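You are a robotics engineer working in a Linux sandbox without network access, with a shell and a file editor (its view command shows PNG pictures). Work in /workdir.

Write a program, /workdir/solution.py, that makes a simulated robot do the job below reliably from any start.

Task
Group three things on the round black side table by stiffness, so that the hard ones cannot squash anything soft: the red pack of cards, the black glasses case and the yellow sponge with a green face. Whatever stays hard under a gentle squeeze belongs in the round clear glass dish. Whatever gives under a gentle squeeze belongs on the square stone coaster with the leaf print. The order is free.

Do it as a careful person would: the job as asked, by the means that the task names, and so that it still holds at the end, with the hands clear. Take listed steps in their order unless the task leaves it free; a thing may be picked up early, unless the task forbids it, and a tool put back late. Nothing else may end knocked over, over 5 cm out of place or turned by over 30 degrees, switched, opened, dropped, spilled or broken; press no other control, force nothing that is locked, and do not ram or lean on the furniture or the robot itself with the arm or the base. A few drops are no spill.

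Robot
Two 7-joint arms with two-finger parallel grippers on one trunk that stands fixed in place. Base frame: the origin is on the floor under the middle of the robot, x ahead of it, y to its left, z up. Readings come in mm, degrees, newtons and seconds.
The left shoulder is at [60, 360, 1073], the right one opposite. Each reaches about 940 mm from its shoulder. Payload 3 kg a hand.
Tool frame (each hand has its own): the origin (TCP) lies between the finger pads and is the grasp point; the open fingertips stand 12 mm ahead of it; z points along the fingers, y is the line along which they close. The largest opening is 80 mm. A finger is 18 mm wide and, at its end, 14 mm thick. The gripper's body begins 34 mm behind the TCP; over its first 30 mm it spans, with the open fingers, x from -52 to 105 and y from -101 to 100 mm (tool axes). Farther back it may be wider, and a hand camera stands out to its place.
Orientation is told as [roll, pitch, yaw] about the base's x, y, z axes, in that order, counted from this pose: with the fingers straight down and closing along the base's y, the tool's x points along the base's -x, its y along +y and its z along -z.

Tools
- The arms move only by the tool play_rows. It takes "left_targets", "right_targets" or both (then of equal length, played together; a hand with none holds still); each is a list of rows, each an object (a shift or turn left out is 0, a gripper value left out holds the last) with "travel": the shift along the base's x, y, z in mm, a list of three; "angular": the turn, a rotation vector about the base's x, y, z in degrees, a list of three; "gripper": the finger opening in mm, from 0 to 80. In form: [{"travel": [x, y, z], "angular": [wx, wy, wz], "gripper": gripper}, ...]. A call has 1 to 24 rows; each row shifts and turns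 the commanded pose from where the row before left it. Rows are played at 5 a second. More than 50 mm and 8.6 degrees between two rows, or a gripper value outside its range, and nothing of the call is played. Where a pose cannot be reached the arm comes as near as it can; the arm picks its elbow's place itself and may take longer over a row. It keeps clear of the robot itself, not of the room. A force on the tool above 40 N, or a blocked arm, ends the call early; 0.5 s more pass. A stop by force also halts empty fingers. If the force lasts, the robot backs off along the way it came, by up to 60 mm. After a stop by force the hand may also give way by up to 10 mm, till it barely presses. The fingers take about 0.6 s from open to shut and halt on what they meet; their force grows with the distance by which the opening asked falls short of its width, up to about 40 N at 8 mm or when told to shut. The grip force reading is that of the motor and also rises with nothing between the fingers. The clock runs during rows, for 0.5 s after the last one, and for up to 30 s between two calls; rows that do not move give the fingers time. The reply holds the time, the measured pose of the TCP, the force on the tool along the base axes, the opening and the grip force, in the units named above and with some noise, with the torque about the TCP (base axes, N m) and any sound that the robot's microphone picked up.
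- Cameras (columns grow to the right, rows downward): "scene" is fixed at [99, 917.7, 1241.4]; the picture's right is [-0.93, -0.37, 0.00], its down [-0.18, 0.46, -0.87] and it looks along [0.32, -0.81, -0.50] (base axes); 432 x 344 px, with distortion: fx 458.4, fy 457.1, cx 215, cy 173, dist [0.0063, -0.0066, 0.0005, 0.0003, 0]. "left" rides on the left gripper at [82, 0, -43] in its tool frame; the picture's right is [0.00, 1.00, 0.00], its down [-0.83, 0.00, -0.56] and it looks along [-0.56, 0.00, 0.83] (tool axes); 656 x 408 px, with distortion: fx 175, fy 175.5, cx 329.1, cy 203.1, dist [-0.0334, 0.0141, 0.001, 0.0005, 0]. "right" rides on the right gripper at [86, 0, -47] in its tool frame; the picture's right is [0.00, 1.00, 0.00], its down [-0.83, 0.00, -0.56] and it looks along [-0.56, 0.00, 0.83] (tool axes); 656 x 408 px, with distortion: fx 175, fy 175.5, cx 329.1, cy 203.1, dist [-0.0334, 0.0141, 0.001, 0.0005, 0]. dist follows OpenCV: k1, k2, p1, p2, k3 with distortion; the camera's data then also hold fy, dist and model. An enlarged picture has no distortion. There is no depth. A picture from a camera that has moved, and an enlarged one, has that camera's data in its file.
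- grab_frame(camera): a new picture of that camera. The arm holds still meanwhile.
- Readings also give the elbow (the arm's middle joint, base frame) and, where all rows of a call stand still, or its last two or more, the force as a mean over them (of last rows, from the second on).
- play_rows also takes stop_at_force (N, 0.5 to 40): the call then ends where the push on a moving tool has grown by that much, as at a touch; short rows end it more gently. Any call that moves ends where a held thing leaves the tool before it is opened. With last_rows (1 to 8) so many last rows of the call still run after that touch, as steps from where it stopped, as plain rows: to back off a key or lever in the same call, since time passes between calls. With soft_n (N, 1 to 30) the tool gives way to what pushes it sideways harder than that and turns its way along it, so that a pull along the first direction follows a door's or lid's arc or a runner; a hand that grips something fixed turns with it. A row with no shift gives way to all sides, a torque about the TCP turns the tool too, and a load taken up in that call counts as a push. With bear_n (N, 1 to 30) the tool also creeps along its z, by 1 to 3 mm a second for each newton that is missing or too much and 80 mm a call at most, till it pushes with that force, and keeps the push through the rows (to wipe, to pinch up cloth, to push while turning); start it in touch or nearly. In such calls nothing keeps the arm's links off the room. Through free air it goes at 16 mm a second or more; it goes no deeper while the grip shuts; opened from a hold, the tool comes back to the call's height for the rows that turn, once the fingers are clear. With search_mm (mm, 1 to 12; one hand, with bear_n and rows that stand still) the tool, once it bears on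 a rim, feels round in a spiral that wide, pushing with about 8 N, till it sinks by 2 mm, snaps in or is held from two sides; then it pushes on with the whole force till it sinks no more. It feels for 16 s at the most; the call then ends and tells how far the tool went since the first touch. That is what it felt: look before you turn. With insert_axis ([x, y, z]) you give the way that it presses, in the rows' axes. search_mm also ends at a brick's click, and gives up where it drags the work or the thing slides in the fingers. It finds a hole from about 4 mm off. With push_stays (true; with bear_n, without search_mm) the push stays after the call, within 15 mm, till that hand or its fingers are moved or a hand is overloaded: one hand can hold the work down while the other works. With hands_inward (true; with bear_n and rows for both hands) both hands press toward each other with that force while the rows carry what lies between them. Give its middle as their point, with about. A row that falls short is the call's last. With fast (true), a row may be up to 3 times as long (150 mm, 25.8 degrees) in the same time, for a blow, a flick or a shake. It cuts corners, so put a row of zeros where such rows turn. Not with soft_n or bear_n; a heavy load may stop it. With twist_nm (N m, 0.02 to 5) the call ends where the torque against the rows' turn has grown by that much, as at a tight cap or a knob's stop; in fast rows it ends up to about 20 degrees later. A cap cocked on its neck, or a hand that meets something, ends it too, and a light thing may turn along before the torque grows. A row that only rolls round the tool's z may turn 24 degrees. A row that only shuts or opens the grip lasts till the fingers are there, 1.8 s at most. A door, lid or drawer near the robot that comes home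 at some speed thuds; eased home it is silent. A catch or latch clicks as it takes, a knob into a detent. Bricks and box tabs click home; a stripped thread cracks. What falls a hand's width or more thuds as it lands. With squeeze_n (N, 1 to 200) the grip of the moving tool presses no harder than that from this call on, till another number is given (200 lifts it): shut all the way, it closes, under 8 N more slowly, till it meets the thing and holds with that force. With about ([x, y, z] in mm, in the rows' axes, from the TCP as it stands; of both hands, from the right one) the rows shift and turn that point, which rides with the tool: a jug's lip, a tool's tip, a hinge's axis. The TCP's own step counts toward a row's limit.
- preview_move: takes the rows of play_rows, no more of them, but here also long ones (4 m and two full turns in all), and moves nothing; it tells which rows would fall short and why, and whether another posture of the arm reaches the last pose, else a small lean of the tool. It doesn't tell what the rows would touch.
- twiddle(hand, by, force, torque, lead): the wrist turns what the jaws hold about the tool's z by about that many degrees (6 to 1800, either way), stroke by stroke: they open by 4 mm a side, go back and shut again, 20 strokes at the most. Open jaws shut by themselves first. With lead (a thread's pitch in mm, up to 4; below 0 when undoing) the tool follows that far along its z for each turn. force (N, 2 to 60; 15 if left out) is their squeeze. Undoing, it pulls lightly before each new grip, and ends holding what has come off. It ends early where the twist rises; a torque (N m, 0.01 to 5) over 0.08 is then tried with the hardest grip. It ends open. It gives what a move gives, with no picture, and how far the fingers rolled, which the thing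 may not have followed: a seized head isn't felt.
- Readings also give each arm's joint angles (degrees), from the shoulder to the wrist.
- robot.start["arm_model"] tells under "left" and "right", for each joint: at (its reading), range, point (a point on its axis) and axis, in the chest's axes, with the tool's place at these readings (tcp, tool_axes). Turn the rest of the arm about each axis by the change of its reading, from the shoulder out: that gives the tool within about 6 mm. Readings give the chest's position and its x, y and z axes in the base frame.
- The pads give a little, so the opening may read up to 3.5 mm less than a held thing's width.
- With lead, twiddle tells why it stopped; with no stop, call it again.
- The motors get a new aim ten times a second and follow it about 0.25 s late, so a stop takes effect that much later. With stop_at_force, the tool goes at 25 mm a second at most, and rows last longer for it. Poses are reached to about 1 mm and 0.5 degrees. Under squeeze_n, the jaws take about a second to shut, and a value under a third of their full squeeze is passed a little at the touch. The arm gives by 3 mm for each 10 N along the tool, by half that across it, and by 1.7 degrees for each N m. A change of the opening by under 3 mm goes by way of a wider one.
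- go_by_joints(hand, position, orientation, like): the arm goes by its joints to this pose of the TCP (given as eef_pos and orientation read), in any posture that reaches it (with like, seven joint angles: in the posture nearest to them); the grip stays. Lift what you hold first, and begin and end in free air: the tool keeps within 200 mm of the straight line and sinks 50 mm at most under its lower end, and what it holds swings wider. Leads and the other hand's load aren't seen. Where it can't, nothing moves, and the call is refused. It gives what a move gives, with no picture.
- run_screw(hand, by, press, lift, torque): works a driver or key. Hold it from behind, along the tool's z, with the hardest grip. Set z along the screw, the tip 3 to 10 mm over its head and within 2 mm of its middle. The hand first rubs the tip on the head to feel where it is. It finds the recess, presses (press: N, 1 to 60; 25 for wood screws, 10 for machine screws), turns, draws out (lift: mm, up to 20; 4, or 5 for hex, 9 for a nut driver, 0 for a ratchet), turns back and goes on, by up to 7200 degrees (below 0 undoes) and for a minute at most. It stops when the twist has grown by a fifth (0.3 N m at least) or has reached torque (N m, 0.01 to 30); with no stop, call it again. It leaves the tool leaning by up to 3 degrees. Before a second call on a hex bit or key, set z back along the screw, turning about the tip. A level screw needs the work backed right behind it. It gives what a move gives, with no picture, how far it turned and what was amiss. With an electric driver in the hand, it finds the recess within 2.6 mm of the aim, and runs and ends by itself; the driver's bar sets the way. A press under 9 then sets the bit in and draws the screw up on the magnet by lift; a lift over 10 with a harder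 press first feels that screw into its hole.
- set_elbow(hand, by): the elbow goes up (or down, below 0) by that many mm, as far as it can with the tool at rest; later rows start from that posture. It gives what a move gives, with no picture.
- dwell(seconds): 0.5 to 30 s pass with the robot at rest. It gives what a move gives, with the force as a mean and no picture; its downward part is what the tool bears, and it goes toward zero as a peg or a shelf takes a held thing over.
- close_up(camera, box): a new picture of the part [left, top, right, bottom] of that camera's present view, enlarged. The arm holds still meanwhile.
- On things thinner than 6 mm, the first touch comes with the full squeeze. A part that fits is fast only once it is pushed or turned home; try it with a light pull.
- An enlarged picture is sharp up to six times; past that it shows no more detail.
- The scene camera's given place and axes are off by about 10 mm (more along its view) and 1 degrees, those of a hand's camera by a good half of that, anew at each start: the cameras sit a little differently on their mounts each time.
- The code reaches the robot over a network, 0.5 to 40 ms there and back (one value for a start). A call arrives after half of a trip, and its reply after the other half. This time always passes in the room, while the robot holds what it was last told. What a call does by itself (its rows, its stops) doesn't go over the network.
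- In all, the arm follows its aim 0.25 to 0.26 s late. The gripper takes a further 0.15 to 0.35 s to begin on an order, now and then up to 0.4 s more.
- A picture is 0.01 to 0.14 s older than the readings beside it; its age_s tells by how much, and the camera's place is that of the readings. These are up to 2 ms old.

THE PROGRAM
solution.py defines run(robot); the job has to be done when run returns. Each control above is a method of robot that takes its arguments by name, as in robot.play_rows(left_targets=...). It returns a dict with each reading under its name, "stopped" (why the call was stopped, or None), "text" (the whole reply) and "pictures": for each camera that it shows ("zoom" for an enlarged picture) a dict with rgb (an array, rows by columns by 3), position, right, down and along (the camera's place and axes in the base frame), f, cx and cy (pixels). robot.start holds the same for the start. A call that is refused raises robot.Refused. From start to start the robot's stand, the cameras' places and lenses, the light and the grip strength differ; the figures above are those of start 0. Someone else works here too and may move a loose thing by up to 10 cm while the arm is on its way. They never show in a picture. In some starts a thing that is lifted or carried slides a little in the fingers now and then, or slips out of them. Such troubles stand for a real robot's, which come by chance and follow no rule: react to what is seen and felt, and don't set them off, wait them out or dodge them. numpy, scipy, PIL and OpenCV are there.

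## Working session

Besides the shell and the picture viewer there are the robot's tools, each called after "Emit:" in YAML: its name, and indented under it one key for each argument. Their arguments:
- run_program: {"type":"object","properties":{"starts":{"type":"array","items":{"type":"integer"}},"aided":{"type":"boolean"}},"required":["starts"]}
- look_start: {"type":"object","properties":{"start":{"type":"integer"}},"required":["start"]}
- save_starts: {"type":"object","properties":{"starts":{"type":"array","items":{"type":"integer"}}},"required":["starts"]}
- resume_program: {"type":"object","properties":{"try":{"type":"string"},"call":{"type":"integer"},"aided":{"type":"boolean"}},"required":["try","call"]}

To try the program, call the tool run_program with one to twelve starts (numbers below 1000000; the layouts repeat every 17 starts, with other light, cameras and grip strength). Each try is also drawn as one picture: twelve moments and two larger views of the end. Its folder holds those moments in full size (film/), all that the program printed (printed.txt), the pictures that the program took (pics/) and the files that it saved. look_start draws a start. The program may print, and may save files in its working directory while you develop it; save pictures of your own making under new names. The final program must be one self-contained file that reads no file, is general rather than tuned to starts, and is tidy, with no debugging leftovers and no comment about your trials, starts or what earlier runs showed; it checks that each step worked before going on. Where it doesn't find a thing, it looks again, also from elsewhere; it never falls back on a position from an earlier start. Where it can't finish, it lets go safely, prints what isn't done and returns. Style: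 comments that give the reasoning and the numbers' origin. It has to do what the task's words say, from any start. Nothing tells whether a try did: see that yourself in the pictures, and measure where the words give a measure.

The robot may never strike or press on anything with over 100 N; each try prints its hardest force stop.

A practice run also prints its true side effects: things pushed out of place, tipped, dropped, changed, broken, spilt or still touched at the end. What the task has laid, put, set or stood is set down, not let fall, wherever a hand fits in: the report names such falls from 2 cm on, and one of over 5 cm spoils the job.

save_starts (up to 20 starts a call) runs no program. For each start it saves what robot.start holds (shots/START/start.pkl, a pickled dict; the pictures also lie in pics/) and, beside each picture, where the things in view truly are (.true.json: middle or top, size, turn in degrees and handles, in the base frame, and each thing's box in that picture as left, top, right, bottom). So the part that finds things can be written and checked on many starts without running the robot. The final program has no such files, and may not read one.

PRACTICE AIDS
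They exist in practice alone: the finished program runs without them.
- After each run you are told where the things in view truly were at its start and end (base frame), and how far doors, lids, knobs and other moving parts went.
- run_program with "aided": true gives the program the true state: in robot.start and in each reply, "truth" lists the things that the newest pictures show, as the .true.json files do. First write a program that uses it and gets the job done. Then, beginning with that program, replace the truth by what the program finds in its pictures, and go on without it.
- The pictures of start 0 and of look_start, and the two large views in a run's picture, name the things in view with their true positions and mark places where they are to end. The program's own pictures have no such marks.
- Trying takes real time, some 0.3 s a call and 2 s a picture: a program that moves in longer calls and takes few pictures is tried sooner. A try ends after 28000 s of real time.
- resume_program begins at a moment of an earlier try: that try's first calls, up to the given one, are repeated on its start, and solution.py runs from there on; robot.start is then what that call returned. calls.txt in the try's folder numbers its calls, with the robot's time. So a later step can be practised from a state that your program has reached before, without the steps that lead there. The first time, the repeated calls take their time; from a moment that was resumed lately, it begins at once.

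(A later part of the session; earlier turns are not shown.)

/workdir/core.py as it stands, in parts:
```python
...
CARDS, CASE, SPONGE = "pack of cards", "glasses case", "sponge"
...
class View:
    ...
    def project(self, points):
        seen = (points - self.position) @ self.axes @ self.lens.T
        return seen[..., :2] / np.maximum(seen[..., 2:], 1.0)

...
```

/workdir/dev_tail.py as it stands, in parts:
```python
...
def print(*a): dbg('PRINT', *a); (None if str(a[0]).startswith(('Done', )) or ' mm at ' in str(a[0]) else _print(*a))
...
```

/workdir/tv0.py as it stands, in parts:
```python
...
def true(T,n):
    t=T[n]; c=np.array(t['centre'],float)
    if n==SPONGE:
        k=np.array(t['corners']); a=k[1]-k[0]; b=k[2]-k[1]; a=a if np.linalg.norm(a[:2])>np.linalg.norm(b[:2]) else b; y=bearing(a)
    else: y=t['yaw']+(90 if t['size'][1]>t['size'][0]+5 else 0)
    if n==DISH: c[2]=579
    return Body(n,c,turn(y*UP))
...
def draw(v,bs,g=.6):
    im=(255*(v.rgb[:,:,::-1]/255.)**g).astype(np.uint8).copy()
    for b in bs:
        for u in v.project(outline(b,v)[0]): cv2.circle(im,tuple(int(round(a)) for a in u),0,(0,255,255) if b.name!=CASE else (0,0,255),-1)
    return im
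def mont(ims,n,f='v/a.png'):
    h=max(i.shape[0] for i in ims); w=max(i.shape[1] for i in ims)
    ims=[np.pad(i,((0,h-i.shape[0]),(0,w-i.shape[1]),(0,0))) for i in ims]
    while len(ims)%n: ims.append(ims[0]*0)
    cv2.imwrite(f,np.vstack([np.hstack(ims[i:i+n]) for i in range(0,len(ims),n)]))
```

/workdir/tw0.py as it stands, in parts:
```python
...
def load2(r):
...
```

```bash
cd /workdir && cat p3_job.py; cat dev_tail.py; cat build.sh ed.py tw0.py
```

```text
# ------------------------------------------------------------------ the arms

class Setback(Exception):
    """A step didn't work, and the table needs a new look."""


class Arm:
    """One arm with its gripper and camera."""

    def __init__(self, robot, side):
        self.robot, self.side = robot, side
        self.sign = 1 if side == "left" else -1
        self.shoulder = np.array(robot.start["chest position"]) + [60, self.sign * 360, 0]
        self.read(robot.start)
        self.aim = self.pose  # the commanded pose, from which the next rows count
        self.parked = False
        self.mount = np.zeros(6)
        view = View(robot.start["pictures"][side], side)
        self.lens, self.frame = view.lens, view.rgb.shape[1::-1]
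        self.camera = Pose((view.position - self.pose.position) @ self.pose.axes,
                           self.pose.axes.T @ view.axes)

    def read(self, reply):
        orientation = Rotation.from_euler("xyz", reply[f"{self.side}_orientation"], degrees=True)
        self.pose = Pose(np.array(reply[f"{self.side}_eef_pos"], float),
                         orientation.as_matrix() @ DOWN)
        self.gap = reply[f"{self.side}_finger_gap"]

    def easiest_yaw(self, position):
        """The yaw at which the last joint is in the middle of its range of -209 to 119."""
        return bearing(position - self.shoulder) - self.sign * 45

    def yaw(self, position, axes):
        """The tool's yaw, counted the way round that the last joint allows."""
        yaw = bearing(-swing(axes[:, 2], -UP) @ axes[:, 0])
        easiest = self.easiest_yaw(position)
        return easiest + (yaw - easiest + 180) % 360 - 180

    def strain(self, positions, axes):
        """A cost for poses near the end of the reach or of the wrist's turn; infinite beyond.
        The wrist lies 207 mm behind the TCP and 88 mm to the side, and gets 700 mm from
        the shoulder. The last joint keeps 12 degrees off its stops."""
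        to_shoulder = self.shoulder - (positions - 207 * axes[:, 2])
        along = to_shoulder @ axes[:, 2]
        reach = np.hypot(along, np.sqrt((to_shoulder ** 2).sum(1) - along ** 2) - 88)
        twist = abs(self.yaw(positions[0], axes) - self.easiest_yaw(positions[0]))
        return np.where((reach > 700) | (twist > 152), np.inf,
                        0.005 * reach + 0.05 * np.maximum(0, reach - 660) + 0.005 * twist)

    def play(self, rows, **options):
        reply = self.robot.play_rows(**{f"{self.side}_targets": rows}, **options)
        self.read(reply)
        if reply["stopped"]:
            self.aim = self.pose
        return reply["stopped"]

    def go(self, goal, step=40, **options):
        """Go straight to the goal by so many mm a row; gives why it stopped, if it did."""
        self.parked = False
        ends = (self.aim, goal)
        yaws = [self.yaw(pose.position, pose.axes) for pose in ends]
        leans = [turn_between(np.eye(3), swing(-UP, pose.axes[:, 2])) for pose in ends]
        shift = goal.position - self.aim.position
        angle = abs(yaws[1] - yaws[0]) + np.linalg.norm(leans[1] - leans[0])
        count = int(max(np.linalg.norm(shift) / step, angle / 8)) + 1  # 8.6 degrees is the limit
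        path = [turn(lean) @ turn(yaw * UP) for lean, yaw
                in zip(np.linspace(*leans, count + 1), np.linspace(*yaws, count + 1))]
        rows = [{"travel": (shift / count).tolist(), "angular": turn_between(a, b).tolist()}
                for a, b in zip(path, path[1:])]
        for first in range(0, count, 23):
            stopped = self.play(rows[first:first + 23] + [{}], **options)  # and a row to settle
            if stopped:
                return stopped
        # Each move ends up to 1 mm off its aim by chance, so the reading is half believed.
        self.aim = Pose((goal.position + self.pose.position) / 2,
                        turn(turn_between(goal.axes, self.pose.axes) / 2) @ goal.axes)
        return None

    def grip(self, opening, seconds, **options):
        """Open or shut the fingers, give them that much time, and give the gap."""
        rows = [{"gripper": opening}] + [{}] * round(5 * seconds)
        if self.play(rows, **options):  # a thing that slides away from the first pad ends a call
            self.play(rows, **options)
        return self.gap

    def look(self, middle, radius):
        """An enlarged picture of the level circle round the middle."""
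        ring = middle + radius * heading(np.arange(0, 360, 20))
        seen = ((ring - self.pose.position) @ self.pose.axes - self.camera.position
                ) @ self.camera.axes @ self.lens.T
        pixels = np.clip(seen[:, :2] / np.maximum(seen[:, 2:], 1), 0, self.frame)
        box = [int(edge) for edge in (*pixels.min(0), *pixels.max(0))]
        reply = self.robot.close_up(camera=self.side, box=box)
        return View(reply["pictures"]["zoom"], self.side, self.mount)

    def look_around(self):
        """The camera's whole picture."""
        reply = self.robot.grab_frame(camera=self.side)
        return View(reply["pictures"][self.side], self.side, self.mount)

    def look_from(self, viewpoint, middle, radius):
        """Take the camera to the viewpoint over the middle, and look."""
        azimuth, slant, yaw, distance = viewpoint
        lean = turn(slant * heading(azimuth + 90))
        # Pitched by 18 degrees, the camera sees the whole table clear of its own fingers.
        axes = lean @ turn(yaw * UP) @ turn([0, 18, 0]) @ DOWN
        self.go(Pose(middle + distance * lean[:, 2] - axes @ self.camera.position, axes))
        return self.look(middle, radius)

    def park(self, table_height):
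        """Wait before the shoulder, well above the table and out of the other arm's way."""
        if not self.parked:
            self.go(Pose(np.array([430, self.shoulder[1], table_height + 315]), DOWN))
            self.parked = True


# ------------------------------------------------------------------- the job

# Viewpoints, as the camera's azimuth from the table, its slant from upright, the tool's yaw
# and the distance. Views from opposite sides tell heights. One place seen with the wrist
# turned half round, and a near view, tell how the camera sits on its mount.
SURVEY = {"left": ((90, 20, -100, 340), (180, 25, -10, 340), (90, 20, 80, 340)),
          "right": ((-90, 20, -80, 340), (180, 25, 10, 340), (-90, 20, 100, 340))}
NEAR_VIEW = {"left": (-90, 15, 80, 200), "right": (90, 15, 100, 200)}
CHECK = ((120, 18, 40, 300), (190, 24, 40, 300), (-80, 18, 40, 300))

GENTLE_SQUEEZES = (2, 5, 8)  # about what two fingertips use to try a fruit
FIRM_GRIP = 25
TOUCH = 2  # more than the force reading's noise, and about what slides the dish
HEADROOM = 18  # under a carried thing: it may slide a little, and shouldn't have far to fall
MOST_TRIES = 8  # for each thing
TIDYING_TRIES = 4  # after so many, a thing that is in its place is left as it lies


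class Job:
    def __init__(self, robot):
        self.robot = robot
        self.arms = [Arm(robot, "left"), Arm(robot, "right")]
        self.scene = None
        self.places = {}  # where each thing belongs, once it has been squeezed
        self.tries = dict.fromkeys(THINGS, 0)
        self.failed_grasps = []

    def use(self, arm, table_height):
        for other in self.arms:
            if other is not arm:
                other.park(table_height)
        self.arm = arm

    # Looking

    def find_table(self):
        """Views that show the cards and the sponge: those of the start, else more."""
        views = [View(picture, camera) for camera, picture in self.robot.start["pictures"].items()]
        for arm, ahead in itertools.product(self.arms, (400, 600)):
            if rough_places(views):
                break
            # From shoulder height, turned so that the camera looks outward and inward in turn.
            axes = turn(arm.sign * (500 - ahead) * 0.6 * UP) @ turn([0, 20, 0]) @ DOWN
            arm.go(Pose(np.array([ahead, arm.sign * 200, arm.shoulder[2] - 80]), axes))
            views.append(arm.look_around())
        if not rough_places(views):
            raise Setback("the things are not in sight")
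        return views

    def survey(self):
        """Look at the table from all round, calibrate the cameras on it, and find everything."""
        first_views, far, near = self.find_table(), [], []

        def estimate(views):
            cards, sponge = rough_places(views) or rough_places(first_views)
            return (cards + sponge) / 2 - 15 * UP, cards - 15 * UP

        for arm in self.arms:
            arm.grip(WIDEST, 0)
            middle, cards = estimate(first_views + far)
            self.use(arm, middle[2])
            far += [arm.look_from(viewpoint, middle, TABLE_RADIUS + 10)
                    for viewpoint in SURVEY[arm.side]]
            # The print on the cards gives the calibration its best spots.
            middle, cards = estimate(far)
            near.append(arm.look_from(NEAR_VIEW[arm.side], (middle + cards) / 2, 140))
        mounts = calibrate(far + near)
        for arm in self.arms:
            arm.mount = mounts[arm.side]
        self.scene = Scene(far, estimate(far)[0])
        if self.scene.missing:
            self.look_over()

    def look_over(self):
        """Find everything anew, with more and wider views if these don't show it all."""
        arm, scene = self.arm, self.scene
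        views = [arm.look_from(viewpoint, scene.middle, TABLE_RADIUS) for viewpoint in CHECK]
        scene.update(views)
        if scene.missing:
            scene.update([arm.look_from(viewpoint, scene.middle, TABLE_RADIUS + 60)
                          for viewpoint in SURVEY[arm.side]] + views)

    # Choosing

    def is_done(self, name):
        return (name in self.places and name not in self.scene.missing
                and self.scene.lies_in(name, self.places[name]))

    def others_to_come(self, name):
        """Whether another thing may still have to go into the dish."""
        return any(self.places.get(other, DISH) == DISH and not self.is_done(other)
                   and other not in self.scene.missing for other in THINGS if other != name)

    def needs_moving(self, name):
        scene = self.scene
        if name in scene.missing or self.tries[name] >= MOST_TRIES:
            return False
        if not self.is_done(name):
            return True
        if self.tries[name] >= TIDYING_TRIES or scene.is_covered(name):
            return False
        place = self.places[name]
        crowding = place == DISH and self.others_to_come(name) and not scene.leaves_room(name)
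        return crowding or not scene.lies_well(name, place)

    def next_thing(self):
        """What lies on top goes first, then what takes up the dish or the coaster. Of the rest
        the thinnest is next: the fingers can set a thick thing beside it, but not the reverse."""
        scene = self.scene
        return min(filter(self.needs_moving, THINGS), default=None, key=lambda name: (
            scene.is_covered(name),
            not (scene.lies_in(name, DISH) or scene.lies_in(name, COASTER)), SIZE[name][2]))

    # Handling

    def approach(self, name):
        """Bring the open fingers round the thing, with a last look from just above it."""
        scene, arms = self.scene, self.arms
        above_all = scene.relief().heights.max() + 12 + HEADROOM  # 12 to the fingertips
        hover = None
        for _ in range(4):
            plan = plan_grasp(scene, name, arms, self.failed_grasps)
            if plan is None:
                raise Setback("no arm reaches it")
            arm, grasp, width = plan
            back = max(45, (above_all - grasp.position[2]) / -grasp.axes[2, 2])
            last, hover = hover, grasp.moved(-back * grasp.axes[:, 2])
            self.use(arm, scene.middle[2])
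            arms = [arm]
            if last is None:
                arm.go(hover.at_height(above_all + 70))
            if arm.go(hover) or arm.pose.differs_from(hover) > 6:
                self.failed_grasps.append(grasp)
                raise Setback("the arm didn't get there")
            if last is not None and hover.differs_from(last) < 10:
                break
            thing = scene.bodies[name]
            others = [body for body in scene.bodies.values()
                      if body.name in THINGS and body.centre[2] > thing.centre[2]]
            seen = fit(thing, [arm.look(thing.centre, 105)], SLIDING, others)
            if seen.support < LEAST_SUPPORT[name] or level_distance(seen.centre, thing.centre) > 15:
                raise Setback("it isn't where it was seen")
            scene.bodies[name] = seen
        if arm.go(grasp, stop_at_force=2 * TOUCH):
            if np.linalg.norm(arm.pose.position - grasp.position) > 5:
                self.failed_grasps.append(grasp)
                raise Setback("the fingers met something on the way down")
            arm.go(arm.aim.moved(-2 * grasp.axes[:, 2]))  # so that they don't drag as they shut
        return grasp, width

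    def squeeze(self, name, grasp, width):
        """Grip the thing, and feel whether it gives. Returns its width in the lightest grip."""
        arm = self.arm
        gaps = np.array([arm.grip(0, 1, squeeze_n=force) for force in GENTLE_SQUEEZES])
        # The case is up to 12 mm narrower if the pads slide past its bow.
        if not width - 16 < gaps[0] < width + 5:
            self.failed_grasps.append(grasp)
            raise Setback(f"the fingers closed to {gaps[0]:.0f} mm instead of {width:.0f}")
        # The pads give about 1 mm over these forces, and a hard thing may settle once between
        # them. A soft one gives at each step, and ends well under its own width.
        soft = (np.diff(gaps) < -1.5).all() and gaps[-1] < min(width, SIZE[name][1]) - 7
        if name not in self.places:
            self.places[name] = COASTER if soft else DISH
            print(f"The {name} {'gives' if soft else 'stays hard'}: {gaps[0]:.0f} mm at "
                  f"{GENTLE_SQUEEZES[0]} N, {gaps[-1]:.0f} mm at {GENTLE_SQUEEZES[-1]} N.")
        if self.places[name] == DISH:
            arm.grip(0, 0.6, squeeze_n=FIRM_GRIP)
        return gaps[0]

    def carry_to(self, goal, **options):
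        """Move with a thing in the fingers, which shut as soon as it leaves them."""
        gap = self.arm.gap
        stopped = self.arm.go(goal, **options)
        if self.arm.gap < 0.6 * gap or "left the tool" in (stopped or ""):
            raise Setback("it slipped out of the fingers")
        return stopped

    def check_place(self, place, hold):
        """Look past the held thing: is the place still where it was? Else follow it."""
        arm, scene = self.arm, self.scene
        last = scene.bodies[place]
        hiders = [arm.pose.carrying(hold)] + [
            scene.bodies[name] for name in THINGS if name != hold.name and name in scene.bodies]
        seen = scene.search(place, [arm.look_around()], SLIDING, hiders)
        if seen.support < LEAST_SUPPORT[place]:
            return False
        if level_distance(seen.centre, last.centre) < 8:
            scene.bodies[place] = seen
            return True
        return False

    def transport(self, name, opening):
        """Carry the gripped thing over its place; gives the pose at which it should rest."""
        arm, scene, place = self.arm, self.scene, self.places[name]
        origin, thing = arm.aim, scene.bodies[name]
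        # The shutting pads have turned the thing square to them.
        axes = origin.axes.T @ thing.axes
        across = axes[:, abs(axes[1]).argmax()]
        hold = replace(thing, centre=(thing.centre - origin.position) @ origin.axes,
                       axes=swing(across * np.sign(across[1]), np.array([0, 1.0, 0])) @ axes)
        leave_room = place == DISH and self.others_to_come(name) and not any(
            self.is_done(other) and self.places[other] == DISH for other in THINGS if other != name)
        release = plan_release(scene, hold, place, arm, opening, leave_room)
        if release is None:
            raise Setback(f"this arm doesn't reach the {place}")
        height = scene.relief(name).heights.max() + HEADROOM + max(
            pose.position[2] - pose.carrying(hold).bottom() for pose in (origin, release))
        if self.carry_to(origin.at_height(height), step=20):
            raise Setback("it didn't lift freely")
        stopped = self.carry_to(release.at_height(height), step=20)
        # A place that can't be seen past the thing gets a look with empty hands. If that keeps
        # happening, the last sight of it stands, and the touch will tell.
        if stopped or not (self.check_place(place, hold) or self.tries[name] > 2):
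            self.carry_to(origin.at_height(height), step=20)
            raise Setback(f"the way is blocked, or the {place} has moved")
        scene.bodies[name] = release.carrying(hold)
        return release

    def set_down(self, release):
        """Lower the thing till it rests."""
        lowest = release.at_height(self.scene.middle[2])
        self.carry_to(lowest, step=4, stop_at_force=TOUCH)
        if self.arm.pose.position[2] > release.position[2] + 12:
            # It hangs lower or askew in the fingers, or has caught on an edge: ease it home.
            self.carry_to(release, step=4, stop_at_force=3 * TOUCH)

    def withdraw(self, opening, seconds):
        """Open the fingers, and draw them back slowly enough not to take anything along."""
        arm = self.arm
        arm.grip(opening, seconds)
        arm.go(arm.aim.moved(-50 * arm.aim.axes[:, 2]), step=10)
        arm.go(arm.aim.at_height(max(arm.aim.position[2], self.scene.middle[2] + 130)))
        arm.grip(WIDEST, 0)

    def let_go(self):
        """After a setback: leave whatever is still in the fingers on what lies below, and rise."""
        arm = self.arm
        arm.play([{}] * 5)  # time for fingers that have lost their thing to shut
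        if 5 < arm.gap < WIDEST - 3:
            arm.go(arm.aim.at_height(self.scene.middle[2]), step=4, stop_at_force=TOUCH)
            self.withdraw(WIDEST, 2)
        else:
            self.withdraw(arm.gap if arm.gap <= 5 else WIDEST, 0)

    def move(self, name):
        grasp, width = self.approach(name)
        gap = self.squeeze(name, grasp, width)
        # A soft thing needs the fingers wide open, and time to swell back, or it rides up on
        # them. Beside a hard one they open only a little, to keep off the dish's wall.
        soft = self.places[name] == COASTER
        opening = WIDEST if soft else min(WIDEST, gap + 8)
        self.set_down(self.transport(name, opening))
        self.withdraw(opening, 2 if soft else 0.4)

    def work(self):
        self.survey()
        while not {DISH, COASTER} - self.scene.bodies.keys():
            name = self.next_thing()
            if name is None:
                return
            self.tries[name] += 1
            try:
                self.move(name)
            except Setback as setback:
                print(f"The {name} needs another try: {setback}.")
                self.let_go()
            self.look_over()
        raise Setback("the dish or the coaster is not in sight")

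    def report(self):
        for name in THINGS:
            if self.scene is None or name in self.scene.missing:
                print(f"NOT DONE: the {name} was not found.")
            elif not self.is_done(name):
                print(f"NOT DONE: the {name} is not in its place.")
            else:
                print(f"Done: the {name} rests in its place, the {self.places[name]}.")


def run(robot):
    job = Job(robot)
    try:
        job.work()
    except (Setback, robot.Refused) as trouble:
        print(f"Stopping: {trouble}.")
        if job.scene is not None:
            job.let_go()
    if job.scene is not None:
        for arm in job.arms:
            arm.park(job.scene.middle[2])
    job.report()


# ======================= DEV ONLY =======================
import pickle as _pk, time as _time, traceback as _tb
_dbg = open('dbg.txt', 'w', buffering=1)
_print = print
def dbg(*a): _print(*a, file=_dbg)
def print(*a): dbg('PRINT', *a); (None if str(a[0]).startswith(('Done', )) or ' mm at ' in str(a[0]) else _print(*a))
np.set_printoptions(linewidth=200, suppress=True, precision=1)
_LOG, _T, _J, _TAG = [], {}, [], ['']
class _Proxy:
    def __init__(s, r): s.r = r; s.start = r.start; s.Refused = r.Refused; s.note(r.start)
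    def note(s, o):
        for t in o.get('truth', []):
            if t['name'] in (CARDS, CASE, SPONGE, DISH, COASTER): _T[t['name']] = t
    def __getattr__(s, n):
        def f(**k):
            o = getattr(s.r, n)(**k); s.note(o)
            _LOG.append((n, _TAG[0], k, o))
            if n == 'play_rows':
                h = 'left' if 'left_targets' in k else 'right'
                dbg(' ', len(_LOG), _TAG[0], h[0], np.array(o[h + '_eef_pos']), np.array(o[h + '_orientation']).round(), 'gap', o[h + '_finger_gap'], 'F', o[h + '_contact_force'], 't', o['t'], k.get('squeeze_n', ''), (o['stopped'] or '')[:90])
            return o
        return f
def _show(b):
    t = _T.get(b.name); s = f"    {b.name} {b.centre} yaw {bearing(b.axes[:,0]):.0f} tilt {b.tilt():.0f} sup {b.support:.2f}"
    if t: s += f"  ERR {b.centre - t['centre'] - (22 * UP if b.name == DISH else 0)} true yaw {t.get('yaw')} tilt {t.get('tilt')}"
    return s
def _wrap(cls, n, after=None, tag=False):
    f = getattr(cls, n)
    def g(s, *a, **k):
        if tag: _TAG[0] = n + (' ' + a[0] if a and isinstance(a[0], str) else '')
        t0 = _time.process_time(); r = f(s, *a, **k)
        if after: after(s, a, r, _time.process_time() - t0)
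        return r
    setattr(cls, n, g)
def _upd(s, a, r, dt):
    dbg('UPDATE', len(a[0]), 'views; middle', s.middle, 'missing', s.missing, 'cpu', round(dt, 1))
    for b in s.bodies.values(): dbg(_show(b))
_wrap(Scene, 'update', _upd)
for _n in ('survey', 'look_over', 'squeeze', 'transport', 'set_down', 'withdraw', 'let_go'): _wrap(Job, _n, tag=True)
_wrap(Job, 'approach', lambda s, a, r, dt: dbg('GRASP', r[0].position, _show(s.scene.bodies[a[0]])), True)
_wrap(Job, 'check_place', lambda s, a, r, dt: dbg('PLACE', r, _show(s.scene.bodies[a[0]])), True)
_wrap(Job, 'set_down', lambda s, a, r, dt: dbg('TOUCH early', (s.arm.pose.position[2] - a[0].position[2]).round(1), 'planned', a[0].position))
#INJECT
_run = run
def run(robot):
    try: _run(_Proxy(robot))
    except Exception: dbg(_tb.format_exc()); raise
    finally: _pk.dump((robot.start, _LOG), open('log.pkl', 'wb'))
#!/bin/sh
# ./build.sh [dev [inject.py]] -> solution.py
cat p1_vision.py p2_scene.py p3_job.py > core.py
cp core.py solution.py
if [ "$1" = dev ]; then
  if [ -n "$2" ]; then sed "/^#INJECT/r $2" dev_tail.py >> solution.py; else cat dev_tail.py >> solution.py; fi
fi
python -m py_compile solution.py
def edit(f,pairs):
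    s=open(f).read()
    for a,b in pairs:
        if isinstance(a,tuple):
            i=s.index(a[0]); j=s.index(a[1],i); s=s[:i]+b+s[j:]
        else:
            assert s.count(a)==1,(s.count(a),a); s=s.replace(a,b)
    open(f,'w').write(s)
from tv0 import *
def load2(r):
    st,log=pickle.load(open(r+'/log.pkl','rb')); f=r+'/cal3.pkl'
    S=[View(o['pictures']['zoom'],k['camera']) for n,t,k,o in log if t=='survey' and n=='close_up']
    if not os.path.exists(f): pickle.dump(calibrate(S),open(f,'wb'))
    m=pickle.load(open(f,'rb')); T={t['name']:t for t in st.get('truth',[])}; out=[]; last=st
    for i,(n,t,k,o) in enumerate(log):
        for x in o.get('truth',[]): T[x['name']]=x
        if 'left_eef_pos' in o: last=o
        if n in('close_up','grab_frame'):
            h=k['camera']; pose=Pose(np.array(last[h+'_eef_pos']),Rotation.from_euler('xyz',last[h+'_orientation'],degrees=True).as_matrix()@DOWN)
            out.append((t,View(list(o['pictures'].values())[0],h,m[h]),dict(T),pose,i+1))
    return out
```

```bash
cd /workdir && cat tv0.py; ls runs | tr '\n' ' '; cut -c1-190 runs/009_start21/dbg.txt | head -150
```

```text
import pickle,glob,time,sys,os
from core import *
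np.set_printoptions(linewidth=200,suppress=True,precision=1)
def load(r):
    st,log=pickle.load(open(r+'/log.pkl','rb'))
    f=r+'/cal3.pkl'
    S=[View(o['pictures']['zoom'],k['camera']) for n,t,k,o in log if t=='survey']
    if not os.path.exists(f):
        m,P=calibrate(S),None; pickle.dump((m,P,[(v.position,v.axes) for v in S]),open(f,'wb'))
    m,P,pa=pickle.load(open(f,'rb'))
    for v,(p,a) in zip(S,pa): v.position,v.axes=p,a
    T={}; out=[]
    for t in st['truth']: T[t['name']]=t
    for n,t,k,o in log:
        for x in o.get('truth',[]): T[x['name']]=x
        if t and t!='survey' and o.get('pictures') and k['camera']!='scene':
            out.append((t,View(list(o['pictures'].values())[0],k['camera'],m[k['camera']]),dict(T)))
    return st,S,P,out
def true(T,n):
    t=T[n]; c=np.array(t['centre'],float)
    if n==SPONGE:
        k=np.array(t['corners']); a=k[1]-k[0]; b=k[2]-k[1]; a=a if np.linalg.norm(a[:2])>np.linalg.norm(b[:2]) else b; y=bearing(a)
    else: y=t['yaw']+(90 if t['size'][1]>t['size'][0]+5 else 0)
    if n==DISH: c[2]=579
    return Body(n,c,turn(y*UP))
def err(b,T):
    t=true(T,b.name); m=90 if b.name==COASTER else 180
    dy=0 if b.name==DISH else (bearing(b.axes[:,0])-bearing(t.axes[:,0])+m/2)%m-m/2
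    return np.r_[b.centre-t.centre,dy,b.tilt()-(T[b.name].get('tilt') or 0),b.support*100]
def draw(v,bs,g=.6):
    im=(255*(v.rgb[:,:,::-1]/255.)**g).astype(np.uint8).copy()
    for b in bs:
        for u in v.project(outline(b,v)[0]): cv2.circle(im,tuple(int(round(a)) for a in u),0,(0,255,255) if b.name!=CASE else (0,0,255),-1)
    return im
def mont(ims,n,f='v/a.png'):
    h=max(i.shape[0] for i in ims); w=max(i.shape[1] for i in ims)
    ims=[np.pad(i,((0,h-i.shape[0]),(0,w-i.shape[1]),(0,0))) for i in ims]
    while len(ims)%n: ims.append(ims[0]*0)
    cv2.imwrite(f,np.vstack([np.hstack(ims[i:i+n]) for i in range(0,len(ims),n)]))
002_start4 003_start4 004_start2 005_start0 005_start1 005_start3 005_start5 005_start6 005_start7 006_start10 006_start11 006_start12 006_start13 006_start14 006_start15 006_start16 006_start17 006_start18 006_start19 006_start8 006_start9 007_start0 007_start1 007_start2 008_start0 009_start14 009_start16 009_start17 009_start20 009_start21 009_start22 009_start23 009_start24 009_start25 009_start26 009_start27 009_start28   1 survey l [546.2 328.4 794.2] [0. 0. 0.] gap 80.0 F [0.4, -0.5, 0.1] t 1.1  
  2 survey r [ 430.5 -362.1  840. ] [ 0. -0.  0.] gap 79.9 F [-0.3, 0.6, -0.1] t 3.2  
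  3 survey l [560.2  66.7 801.8] [   3.   -2. -100.] gap 80.0 F [-0.9, -0.2, 0.0] t 6.5  
  5 survey l [517.1  26.4 795.6] [  4.  -7. -10.] gap 80.0 F [-0.5, 0.5, -0.1] t 9.8  
  7 survey l [581.2 189.  753.2] [-5. 38. 78.] gap 80.0 F [1.1, -0.5, -0.7] t 14.0  
  9 survey l [604.6  12.4 625. ] [ 3.  3. 80.] gap 80.0 F [0.3, -0.1, 0.2] t 16.1  
  11 survey r [ 431.  -361.6  840.2] [0. 0. 0.] gap 79.9 F [0.2, -0.5, -0.3] t 16.8  
  12 survey l [430.1 360.2 841.8] [ 0. -0.  0.] gap 80.0 F [0.2, -1.0, -0.2] t 20.4  
  13 survey r [ 576.9 -118.7  753. ] [  4.  38. -78.] gap 79.9 F [-0.3, -0.2, -0.3] t 24.1  
  15 survey r [508.6  49.6 795.2] [-4. -7. 10.] gap 79.9 F [0.9, 0.3, 0.2] t 28.3  
  17 survey r [552.8   7.6 800.4] [ -4.  -2. 100.] gap 79.9 F [-0.4, -0.4, -0.1] t 31.6  
  19 survey r [578.1  89.9 631.5] [  3.  33. 102.] gap 79.9 F [0.5, -1.2, -0.7] t 33.9  
UPDATE 6 views; middle [550.2  61.1 536.9] missing [] cpu 1.3
    pack of cards [617.8 -59.4 546.1] yaw 44 tilt 0 sup 0.74  ERR [-1.2  0.6  2.1] true yaw -45.0 tilt 0
    sponge [507.1 128.6 561.7] yaw 45 tilt 1 sup 0.84  ERR [-0.9 -0.4  4.7] true yaw None tilt None
    glasses case [681.6  66.6 556.9] yaw 75 tilt 0 sup 0.90  ERR [-0.4 -0.4  1.9] true yaw -105.0 tilt 1
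    glass dish [507.7 128.7 580.9] yaw -5 tilt 0 sup 0.88  ERR [-0.3 -0.3  1.9] true yaw -160.0 tilt 0
    stone coaster [499.2 -40.6 541.6] yaw 17 tilt 0 sup 1.00  ERR [-0.8 -0.6  1.6] true yaw -163.0 tilt 0
  21 approach sponge r [ 428.3 -363.9  854.3] [0. 0. 0.] gap 79.9 F [0.2, -0.8, 0.1] t 47.5  
  22 approach sponge l [506.1 126.4 677.9] [  -0.    1. -135.] gap 80.0 F [0.0, 0.4, 0.1] t 51.8  
  23 approach sponge l [508.4 127.5 610.5] [  -0.    2. -135.] gap 80.0 F [0.1, 0.2, -0.2] t 52.9  
  25 approach sponge l [509.9 128.3 612.7] [  -0.    2. -135.] gap 80.0 F [0.1, -0.9, -0.4] t 53.9  
  26 approach sponge l [510.3 128.3 568.7] [  -1.    1. -135.] gap 80.0 F [0.2, -0.4, -0.1] t 56.4  
GRASP [510.3 129.  567.7]     sponge [510.4 129.2 561.7] yaw 45 tilt 1 sup 0.87  ERR [2.4 0.2 4.7] true yaw None tilt None
  27 squeeze sponge l [510.4 128.3 569. ] [  -1.    1. -135.] gap 59.4 F [-0.3, -0.2, 1.2] t 59.7 2 
  28 squeeze sponge l [510.3 128.3 569.2] [  -1.    1. -135.] gap 57.6 F [0.1, 0.2, 1.2] t 61.5 5 
  29 squeeze sponge l [510.3 128.4 569.3] [  -1.    1. -135.] gap 51.4 F [-0.2, 0.9, 0.7] t 63.2 8 
PRINT The sponge gives: 59 mm at 2 N, 51 mm at 8 N.
  30 transport sponge l [508.6 127.5 619.3] [  -0.    1. -135.] gap 46.2 F [0.7, 0.0, 0.1] t 64.7  
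  31 transport sponge l [499.5 -42.  623.1] [   0.   -0. -163.] gap 42.8 F [0.1, 0.4, -0.5] t 67.2  
PLACE True     stone coaster [499.9 -41.3 541.6] yaw 17 tilt 0 sup 1.02  ERR [-0.1 -1.3  1.6] true yaw -163.0 tilt 0
  33 set_down l [499.7 -41.5 574.5] [   0.   -0. -163.] gap 42.9 F [0.3, 0.2, 0.9] t 70.7  stopped in row 15 (left hand): the force on the tool changed by as much as was asked; the 
TOUCH early 6.7 planned [499.1 -40.9 567.8]
  34 withdraw l [499.8 -41.6 574.5] [   0.   -0. -163.] gap 79.8 F [-0.1, 0.3, 0.4] t 73.8  
  35 withdraw l [499.7 -40.3 622.4] [  -0.    0. -163.] gap 79.8 F [-1.3, -0.7, -1.2] t 75.8  
  36 withdraw l [500.5 -40.8 664.8] [  -0.    0. -163.] gap 79.8 F [0.1, 0.3, 0.5] t 76.9  
  37 withdraw l [500.3 -40.6 664.7] [  -0.    0. -163.] gap 79.8 F [0.2, 0.1, 0.1] t 77.6  
  38 look_over l [550.  122.6 734.2] [-22.   3.  -5.] gap 79.8 F [-0.1, 0.3, -0.5] t 82.9  
  39 look_over l [562.9 166.1 750.6] [-19.  20.  34.] gap 79.8 F [0.6, 0.1, -0.8] t 84.8  
  41 look_over l [505.   85.1 770.4] [-12.  -3.  38.] gap 79.8 F [-0.3, -0.2, 0.5] t 86.3  
  43 look_over l [614.2  34.6 765.6] [16.  8. 44.] gap 79.8 F [0.9, 0.2, 0.3] t 88.1  
UPDATE 3 views; middle [550.2  61.1 536.9] missing [] cpu 0.7
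    pack of cards [618.1 -59.  546.1] yaw 46 tilt 0 sup 0.81  ERR [-0.9  1.   2.1] true yaw -45.0 tilt 0
    sponge [499.3 -43.1 572.2] yaw 16 tilt 21 sup 0.80  ERR [ 0.3 -1.1 11.2] true yaw None tilt None
    glasses case [682.3  66.6 556.9] yaw 74 tilt 0 sup 0.91  ERR [ 0.3 -0.4  1.9] true yaw -105.0 tilt 1
    glass dish [508.6 129.  580.9] yaw -6 tilt 0 sup 0.85  ERR [ 0.6 -0.   1.9] true yaw -160.0 tilt 0
    stone coaster [500.5 -40.3 541.6] yaw 17 tilt 0 sup 0.99  ERR [ 0.5 -0.3  1.6] true yaw -163.0 tilt 0
  45 approach sponge l [426.5 358.7 854.3] [ 0. -0. -0.] gap 79.8 F [-0.3, 0.3, 0.0] t 91.7  
  46 approach sponge r [507.1 -66.6 698. ] [21.  0. 16.] gap 79.9 F [0.1, -0.1, -0.5] t 94.2  
  47 approach sponge r [505.6 -64.7 626.8] [21.  0. 16.] gap 79.9 F [-0.1, 0.1, 0.3] t 95.3  
  49 approach sponge r [500.9 -64.1 626.7] [21.  1. 22.] gap 79.9 F [-0.4, -0.1, 0.3] t 96.3  
  50 approach sponge r [494.2 -47.6 580.7] [21.  0. 22.] gap 79.9 F [-0.5, -0.6, -0.6] t 99.1  
GRASP [494.8 -47.9 579.6]     sponge [493.7 -45.2 572.2] yaw 22 tilt 21 sup 0.51  ERR [-5.3 -3.2 11.2] true yaw None tilt None
  51 squeeze sponge r [494.4 -47.7 580.9] [21.  0. 22.] gap 34.9 F [0.6, -0.7, -0.3] t 104.0 2 
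  52 squeeze sponge r [494.4 -47.6 580.6] [21.  0. 22.] gap 21.9 F [-0.3, -0.7, 1.4] t 106.5 5 
  53 squeeze sponge r [494.8 -47.8 580.7] [21.  0. 22.] gap 14.5 F [0.1, 0.1, 0.5] t 108.2 8 
PRINT The sponge needs another try: the fingers closed to 35 mm instead of 64.
  54 let_go r [494.8 -47.8 580.7] [21.  0. 22.] gap 14.5 F [1.3, -1.4, 1.1] t 109.7  
  55 let_go r [494.9 -48.4 579.8] [21.  0. 22.] gap 14.5 F [0.1, -0.5, 2.1] t 110.7  stopped in row 2 (right hand): the force on the tool changed by as much as was asked; the 
  56 withdraw r [494.4 -47.2 579.3] [21.  0. 22.] gap 79.7 F [-0.6, -0.5, -1.1] t 114.2  
  57 withdraw r [501.3 -63.9 624.7] [21.  0. 22.] gap 79.7 F [-0.1, 0.3, -0.5] t 115.9  
  58 withdraw r [503.6 -64.2 665.6] [21.  0. 22.] gap 79.7 F [-0.3, 0.3, 0.6] t 117.0  
  59 withdraw r [503.4 -64.2 665.1] [21.  0. 22.] gap 79.7 F [-0.5, -0.7, 0.7] t 117.7  
  60 look_over r [556.9 139.2 741.5] [-15.  17.  33.] gap 79.7 F [0.1, -0.1, -0.1] t 119.8  
  62 look_over r [502.5  75.  762.8] [-10.  -5.  38.] gap 79.7 F [-0.6, 0.6, -0.3] t 121.4  
  64 look_over r [614.7  25.7 760.5] [17.  8. 43.] gap 79.7 F [0.7, -0.5, 1.1] t 123.1  
UPDATE 3 views; middle [550.2  61.1 536.9] missing [] cpu 0.7
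    pack of cards [616.5 -58.5 546.1] yaw 45 tilt 0 sup 0.80  ERR [-2.5  1.5  2.1] true yaw -45.0 tilt 0
    sponge [487.1 -17.6 572.2] yaw 20 tilt 21 sup 0.77  ERR [-1.9  0.4 11.2] true yaw None tilt None
    glasses case [680.5  66.8 556.9] yaw 75 tilt 0 sup 0.87  ERR [-1.5 -0.2  1.9] true yaw -105.0 tilt 1
    glass dish [506.7 129.2 580.9] yaw -3 tilt 0 sup 0.84  ERR [-1.3  0.2  1.9] true yaw -160.0 tilt 0
    stone coaster [499.2 -40.1 541.6] yaw 17 tilt 0 sup 0.92  ERR [-0.8 -0.1  1.6] true yaw -163.0 tilt 0
  66 approach sponge r [491.8 -39.4 693.9] [22.  0. 20.] gap 79.7 F [0.1, 0.5, -0.2] t 125.7  
  67 approach sponge r [491.6 -35.3 626.1] [22.  0. 20.] gap 79.7 F [0.1, -0.3, 0.4] t 126.8  
  69 approach sponge r [492.6 -39.8 626.5] [21.  0. 26.] gap 79.7 F [-0.5, 0.7, -0.3] t 128.2  
  70 approach sponge r [486.1 -22.5 580.4] [21.  0. 26.] gap 79.7 F [0.5, 0.4, 0.6] t 130.9  
GRASP [484.5 -22.8 579.6]     sponge [483.2 -20.2 572.2] yaw 26 tilt 21 sup 0.47  ERR [-5.8 -2.2 11.2] true yaw None tilt None
  71 squeeze sponge r [486.  -22.4 580.5] [21.  1. 25.] gap 39.3 F [0.0, -0.6, 0.4] t 135.6 2 
  72 squeeze sponge r [486.4 -22.1 581. ] [21.  1. 26.] gap 28.9 F [-0.6, -2.0, 0.2] t 137.3 5 
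  73 squeeze sponge r [485.9 -22.3 581.2] [21.  0. 25.] gap 20.7 F [0.2, -2.3, 1.1] t 139.0 8 
PRINT The sponge needs another try: the fingers closed to 39 mm instead of 64.
  74 let_go r [485.5 -22.6 580.9] [21.  0. 25.] gap 17.4 F [0.0, -2.7, 1.0] t 141.0  
  75 let_go r [485.7 -23.7 578.9] [21.  0. 25.] gap 17.4 F [0.9, -2.3, 1.9] t 142.1  stopped in row 3 (right hand): the force on the tool changed by as much as was asked; the 
  76 withdraw r [485.9 -23.1 578. ] [21.  0. 26.] gap 79.9 F [-0.3, -0.2, 1.0] t 145.3  
  77 withdraw r [494.3 -38.6 624.5] [21.  0. 26.] gap 79.9 F [0.5, -0.1, 0.7] t 147.1  
  78 withdraw r [493.  -40.2 667.6] [21.  0. 26.] gap 79.9 F [-0.4, -0.1, 0.3] t 148.2  
  79 withdraw r [493.1 -40.3 667.7] [21.  0. 26.] gap 79.9 F [0.5, 0.6, -0.5] t 148.9  
  80 look_over r [560.4 140.  739.5] [-15.  17.  34.] gap 79.9 F [0.3, -0.4, 0.3] t 151.0  
  82 look_over r [499.8  77.4 764. ] [-10.  -4.  38.] gap 79.9 F [0.1, -0.1, -0.9] t 152.6  
  84 look_over r [612.2  25.  761.8] [17.  8. 43.] gap 79.9 F [0.4, 0.1, 1.4] t 154.3  
UPDATE 3 views; middle [550.2  61.1 536.9] missing [] cpu 0.7
    pack of cards [616.6 -58.4 546.1] yaw 45 tilt 0 sup 0.80  ERR [-2.4  1.6  2.1] true yaw -45.0 tilt 0
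    sponge [478.9  -4.2 566.7] yaw -3 tilt 4 sup 0.81  ERR [-1.1  0.8  5.7] true yaw None tilt None
    glasses case [680.8  66.8 556.9] yaw 75 tilt 0 sup 0.89  ERR [-1.2 -0.2  1.9] true yaw -105.0 tilt 1
    glass dish [507.4 129.9 580.9] yaw -3 tilt 0 sup 0.83  ERR [-0.6  0.9  1.9] true yaw -160.0 tilt 0
    stone coaster [499.2 -39.9 541.6] yaw 16 tilt 0 sup 1.00  ERR [-0.8  0.1  1.6] true yaw -163.0 tilt 0
  86 approach pack of cards r [615.4 -59.1 683.6] [ 1. -0. 45.] gap 79.9 F [1.2, 0.2, -0.3] t 156.6  
  87 approach pack of cards r [616.  -59.  610.4] [ 1. -0. 45.] gap 79.9 F [0.2, 0.3, 0.1] t 157.7  
  89 approach pack of cards r [617.3 -60.5 613.1] [ 0. -0. 45.] gap 79.9 F [0.1, -0.3, 0.9] t 158.9  
  90 approach pack of cards r [615.8 -59.8 551.5] [ 0. -0. 45.] gap 79.9 F [-0.6, 0.1, -0.5] t 162.0  
GRASP [617.8 -60.3 552.1]     pack of cards [617.8 -60.3 546.1] yaw 45 tilt 0 sup 0.97  ERR [-1.2 -0.3  2.1] true yaw -45.0 tilt 0
  91 squeeze pack of cards r [616.1 -59.9 551.6] [ 0.  0. 45.] gap 65.9 F [-0.1, -0.6, 0.0] t 164.9 2 
  92 squeeze pack of cards r [616.1 -59.9 551.6] [ 0.  0. 45.] gap 65.9 F [-0.4, 0.3, 0.4] t 166.6 5 
  93 squeeze pack of cards r [616.1 -59.9 551.6] [ 0.  0. 45.] gap 65.8 F [-0.4, -0.6, -0.1] t 168.3 8 
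PRINT The pack of cards stays hard: 66 mm at 2 N, 66 mm at 8 N.
  94 squeeze pack of cards r [616.1 -59.9 551.6] [ 0.  0. 45.] gap 65.8 F [0.5, 0.7, 0.0] t 169.7 25 
  95 transport pack of cards r [617.5 -60.2 625.3] [ 0.  0. 45.] gap 65.8 F [0.6, 0.5, -1.7] t 171.7  
  96 transport pack of cards r [476.9 150.  622.8] [16.  0. 50.] gap 65.8 F [-0.1, 0.3, -1.5] t 175.1  
PLACE True     glass dish [507.5 130.2 580.9] yaw -1 tilt 0 sup 0.73  ERR [-0.5  1.2  1.9] true yaw -160.0 tilt 0
  98 set_down r [476.8 153.  569.5] [16.  0. 50.] gap 65.8 F [-0.4, -0.1, 0.1] t 178.8  stopped in row 16 (right hand): the force on the tool changed by as much as was asked; the
TOUCH early 1.0 planned [478.5 153.4 568.5]
  99 withdraw r [476.9 152.9 569.5] [16.  0. 50.] gap 73.7 F [2.0, -1.0, -0.4] t 180.3  
  100 withdraw r [489.3 143.2 617. ] [16.  0. 50.] gap 73.6 F [0.3, 0.0, -0.1] t 182.1  
  101 withdraw r [488.7 144.4 666.7] [16.  0. 50.] gap 73.6 F [0.3, 0.6, -0.3] t 183.2  
  102 withdraw r [488.7 144.4 666.7] [16.  0. 50.] gap 79.9 F [0.6, 0.6, 0.0] t 184.1  
  103 look_over r [556.4 162.3 737.7] [-13.  18.  37.] gap 79.9 F [0.3, 0.2, -0.7] t 187.3  
  105 look_over r [500.4  88.1 763.1] [-10.  -4.  40.] gap 79.9 F [0.5, 0.2, 0.5] t 189.2  
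  107 look_over r [613.2  32.8 759.6] [17.  8. 44.] gap 79.9 F [-1.1, -0.4, 0.8] t 190.9  
UPDATE 3 views; middle [550.2  61.1 536.9] missing [] cpu 0.7
    pack of cards [483.3 148.8 557.3] yaw 49 tilt 6 sup 0.94  ERR [-0.7 -0.2  2.3] true yaw -41.0 tilt 9
    sponge [479.   -4.2 566.7] yaw -3 tilt 4 sup 0.82  ERR [-1.   0.8  5.7] true yaw None tilt None
    glasses case [680.9  66.8 556.9] yaw 75 tilt 0 sup 0.89  ERR [-1.1 -0.2  1.9] true yaw -105.0 tilt 1
    glass dish [507.4 129.6 580.9] yaw -2 tilt 0 sup 0.83  ERR [-0.6  0.6  1.9] true yaw -160.0 tilt 0
    stone coaster [499.4 -39.9 541.6] yaw 17 tilt 0 sup 1.00  ERR [-0.6  0.1  1.6] true yaw -163.0 tilt 0
  109 approach sponge r [487.8 -25.6 681.3] [19.  1. -3.] gap 79.9 F [0.0, 0.7, -0.6] t 194.4  
  110 approach sponge r [487.  -25.2 620.7] [19.  1. -3.] gap 79.9 F [0.5, 0.2, 0.1] t 195.5  
  112 approach sponge r [495.7 -25.5 620.6] [19.  1. -2.] gap 79.9 F [0.0, -0.3, 0.0] t 196.6  
  113 approach sponge r [495.2 -11.1 580.4] [19.  1. -2.] gap 79.9 F [0.9, 0.2, 0.0] t 199.1  
GRASP [496.1 -10.1 578.6]     sponge [476.1  -5.  566.7] yaw -2 tilt 4 sup 0.85  ERR [-3.9 -0.   5.7] true yaw None tilt None
  114 squeeze sponge r [494.9 -11.  580.1] [18.  1. -3.] gap 46.0 F [-0.4, -2.1, 0.4] t 203.8 2 
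  115 squeeze sponge r [495.1 -11.4 580.8] [19.  1. -3.] gap 28.8 F [0.1, -3.5, 1.3] t 205.6 5 
  116 squeeze sponge r [495.  -11.  580.6] [19.  1. -3.] gap 22.1 F [0.3, -1.6, 1.1] t 207.3 8 
PRINT The sponge needs another try: the fingers closed to 46 mm instead of 64.
  117 let_go r [494.9 -10.9 580.5] [19.  1. -3.] gap 22.1 F [0.7, -2.3, 0.9] t 208.8  
  118 let_go r [495.5 -11.4 578.6] [19.  1. -3.] gap 22.1 F [-0.8, -1.7, 2.8] t 209.8  stopped in row 2 (right hand): the force on the tool changed by as much as was asked; the 
  119 withdraw r [495.6 -10.2 578.7] [19.  1. -3.] gap 79.7 F [-0.2, -0.1, -0.1] t 213.3  
  120 withdraw r [496.  -26.  625.4] [19.  1. -3.] gap 79.7 F [-0.6, 0.2, 0.5] t 215.0  
  121 withdraw r [497.5 -26.5 666.7] [19.  1. -3.] gap 79.7 F [-0.3, 0.7, -0.6] t 216.1  
  122 withdraw r [497.5 -26.5 666.7] [19.  1. -3.] gap 79.7 F [0.3, 0.6, 0.6] t 216.8  
  123 look_over r [560.1 153.2 744.8] [-17.  17.  32.] gap 79.7 F [0.1, 0.4, 0.2] t 219.5  
  125 look_over r [502.5  80.4 765.5] [-10.  -4.  37.] gap 79.7 F [0.5, 0.1, -0.1] t 221.3  
  127 look_over r [613.9  31.1 761.7] [16.  8. 43.] gap 79.7 F [0.4, 0.2, -0.7] t 223.0  
UPDATE 3 views; middle [550.2  61.1 536.9] missing [] cpu 0.6
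    pack of cards [483.6 150.9 557.3] yaw 49 tilt 6 sup 0.94  ERR [-0.4 -0.1  2.3] true yaw -41.0 tilt 9
    sponge [478.5   1.  566.7] yaw -6 tilt 4 sup 0.79  ERR [-1.5  0.   5.7] true yaw None tilt None
    glasses case [681.   67.  556.9] yaw 74 tilt 0 sup 0.87  ERR [-1.  -0.   1.9] true yaw -105.0 tilt 1
    glass dish [507.6 132.  580.9] yaw -4 tilt 0 sup 0.84  ERR [-0.4 -0.   1.9] true yaw -160.0 tilt 0
    stone coaster [499.3 -40.  541.6] yaw 16 tilt 0 sup 0.99  ERR [-0.7  0.   1.6] true yaw -163.0 tilt 0
  129 approach sponge r [477.3 -20.2 681. ] [-18.  -1. 174.] gap 79.7 F [-0.3, 0.5, 0.0] t 228.6  
  130 approach sponge r [478.6 -17.2 620.5] [-18.  -1. 174.] gap 79.7 F [-0.4, 0.2, 1.2] t 229.7  
```

```bash
cd /workdir && export OMP_NUM_THREADS=1 && cat > tw1.py <<'E'
from tw0 import *
o=load2('runs/009_start21')
V=[x for x in o if x[4] in (40,42,44)]
T=V[0][2]; print(T[SPONGE])
b=true(T,SPONGE)
ims=[]
for t,v,_,p,n in V:
    c=v.project(b.centre).astype(int)
    im=draw(v,[b]); m=(v.masks[SPONGE]*255).astype(np.uint8)
    sl=np.s_[max(0,c[1]-80):c[1]+80,max(0,c[0]-90):c[0]+90]
    ims+= [cv2.resize(im[sl],None,fx=2.5,fy=2.5,interpolation=cv2.INTER_CUBIC),cv2.resize(np.dstack([m]*3)[sl],None,fx=2.5,fy=2.5)]
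mont(ims[0::2]+ims[1::2],3)
E
python tw1.py
```

```text
{'name': 'sponge', 'centre': [499.0, -42.0, 561.0], 'corners': [[550.0, -58.0, 548.0], [533.0, -1.0, 548.0], [447.0, -26.0, 548.0], [464.0, -84.0, 548.0]], 'top_z': 576.0}
```

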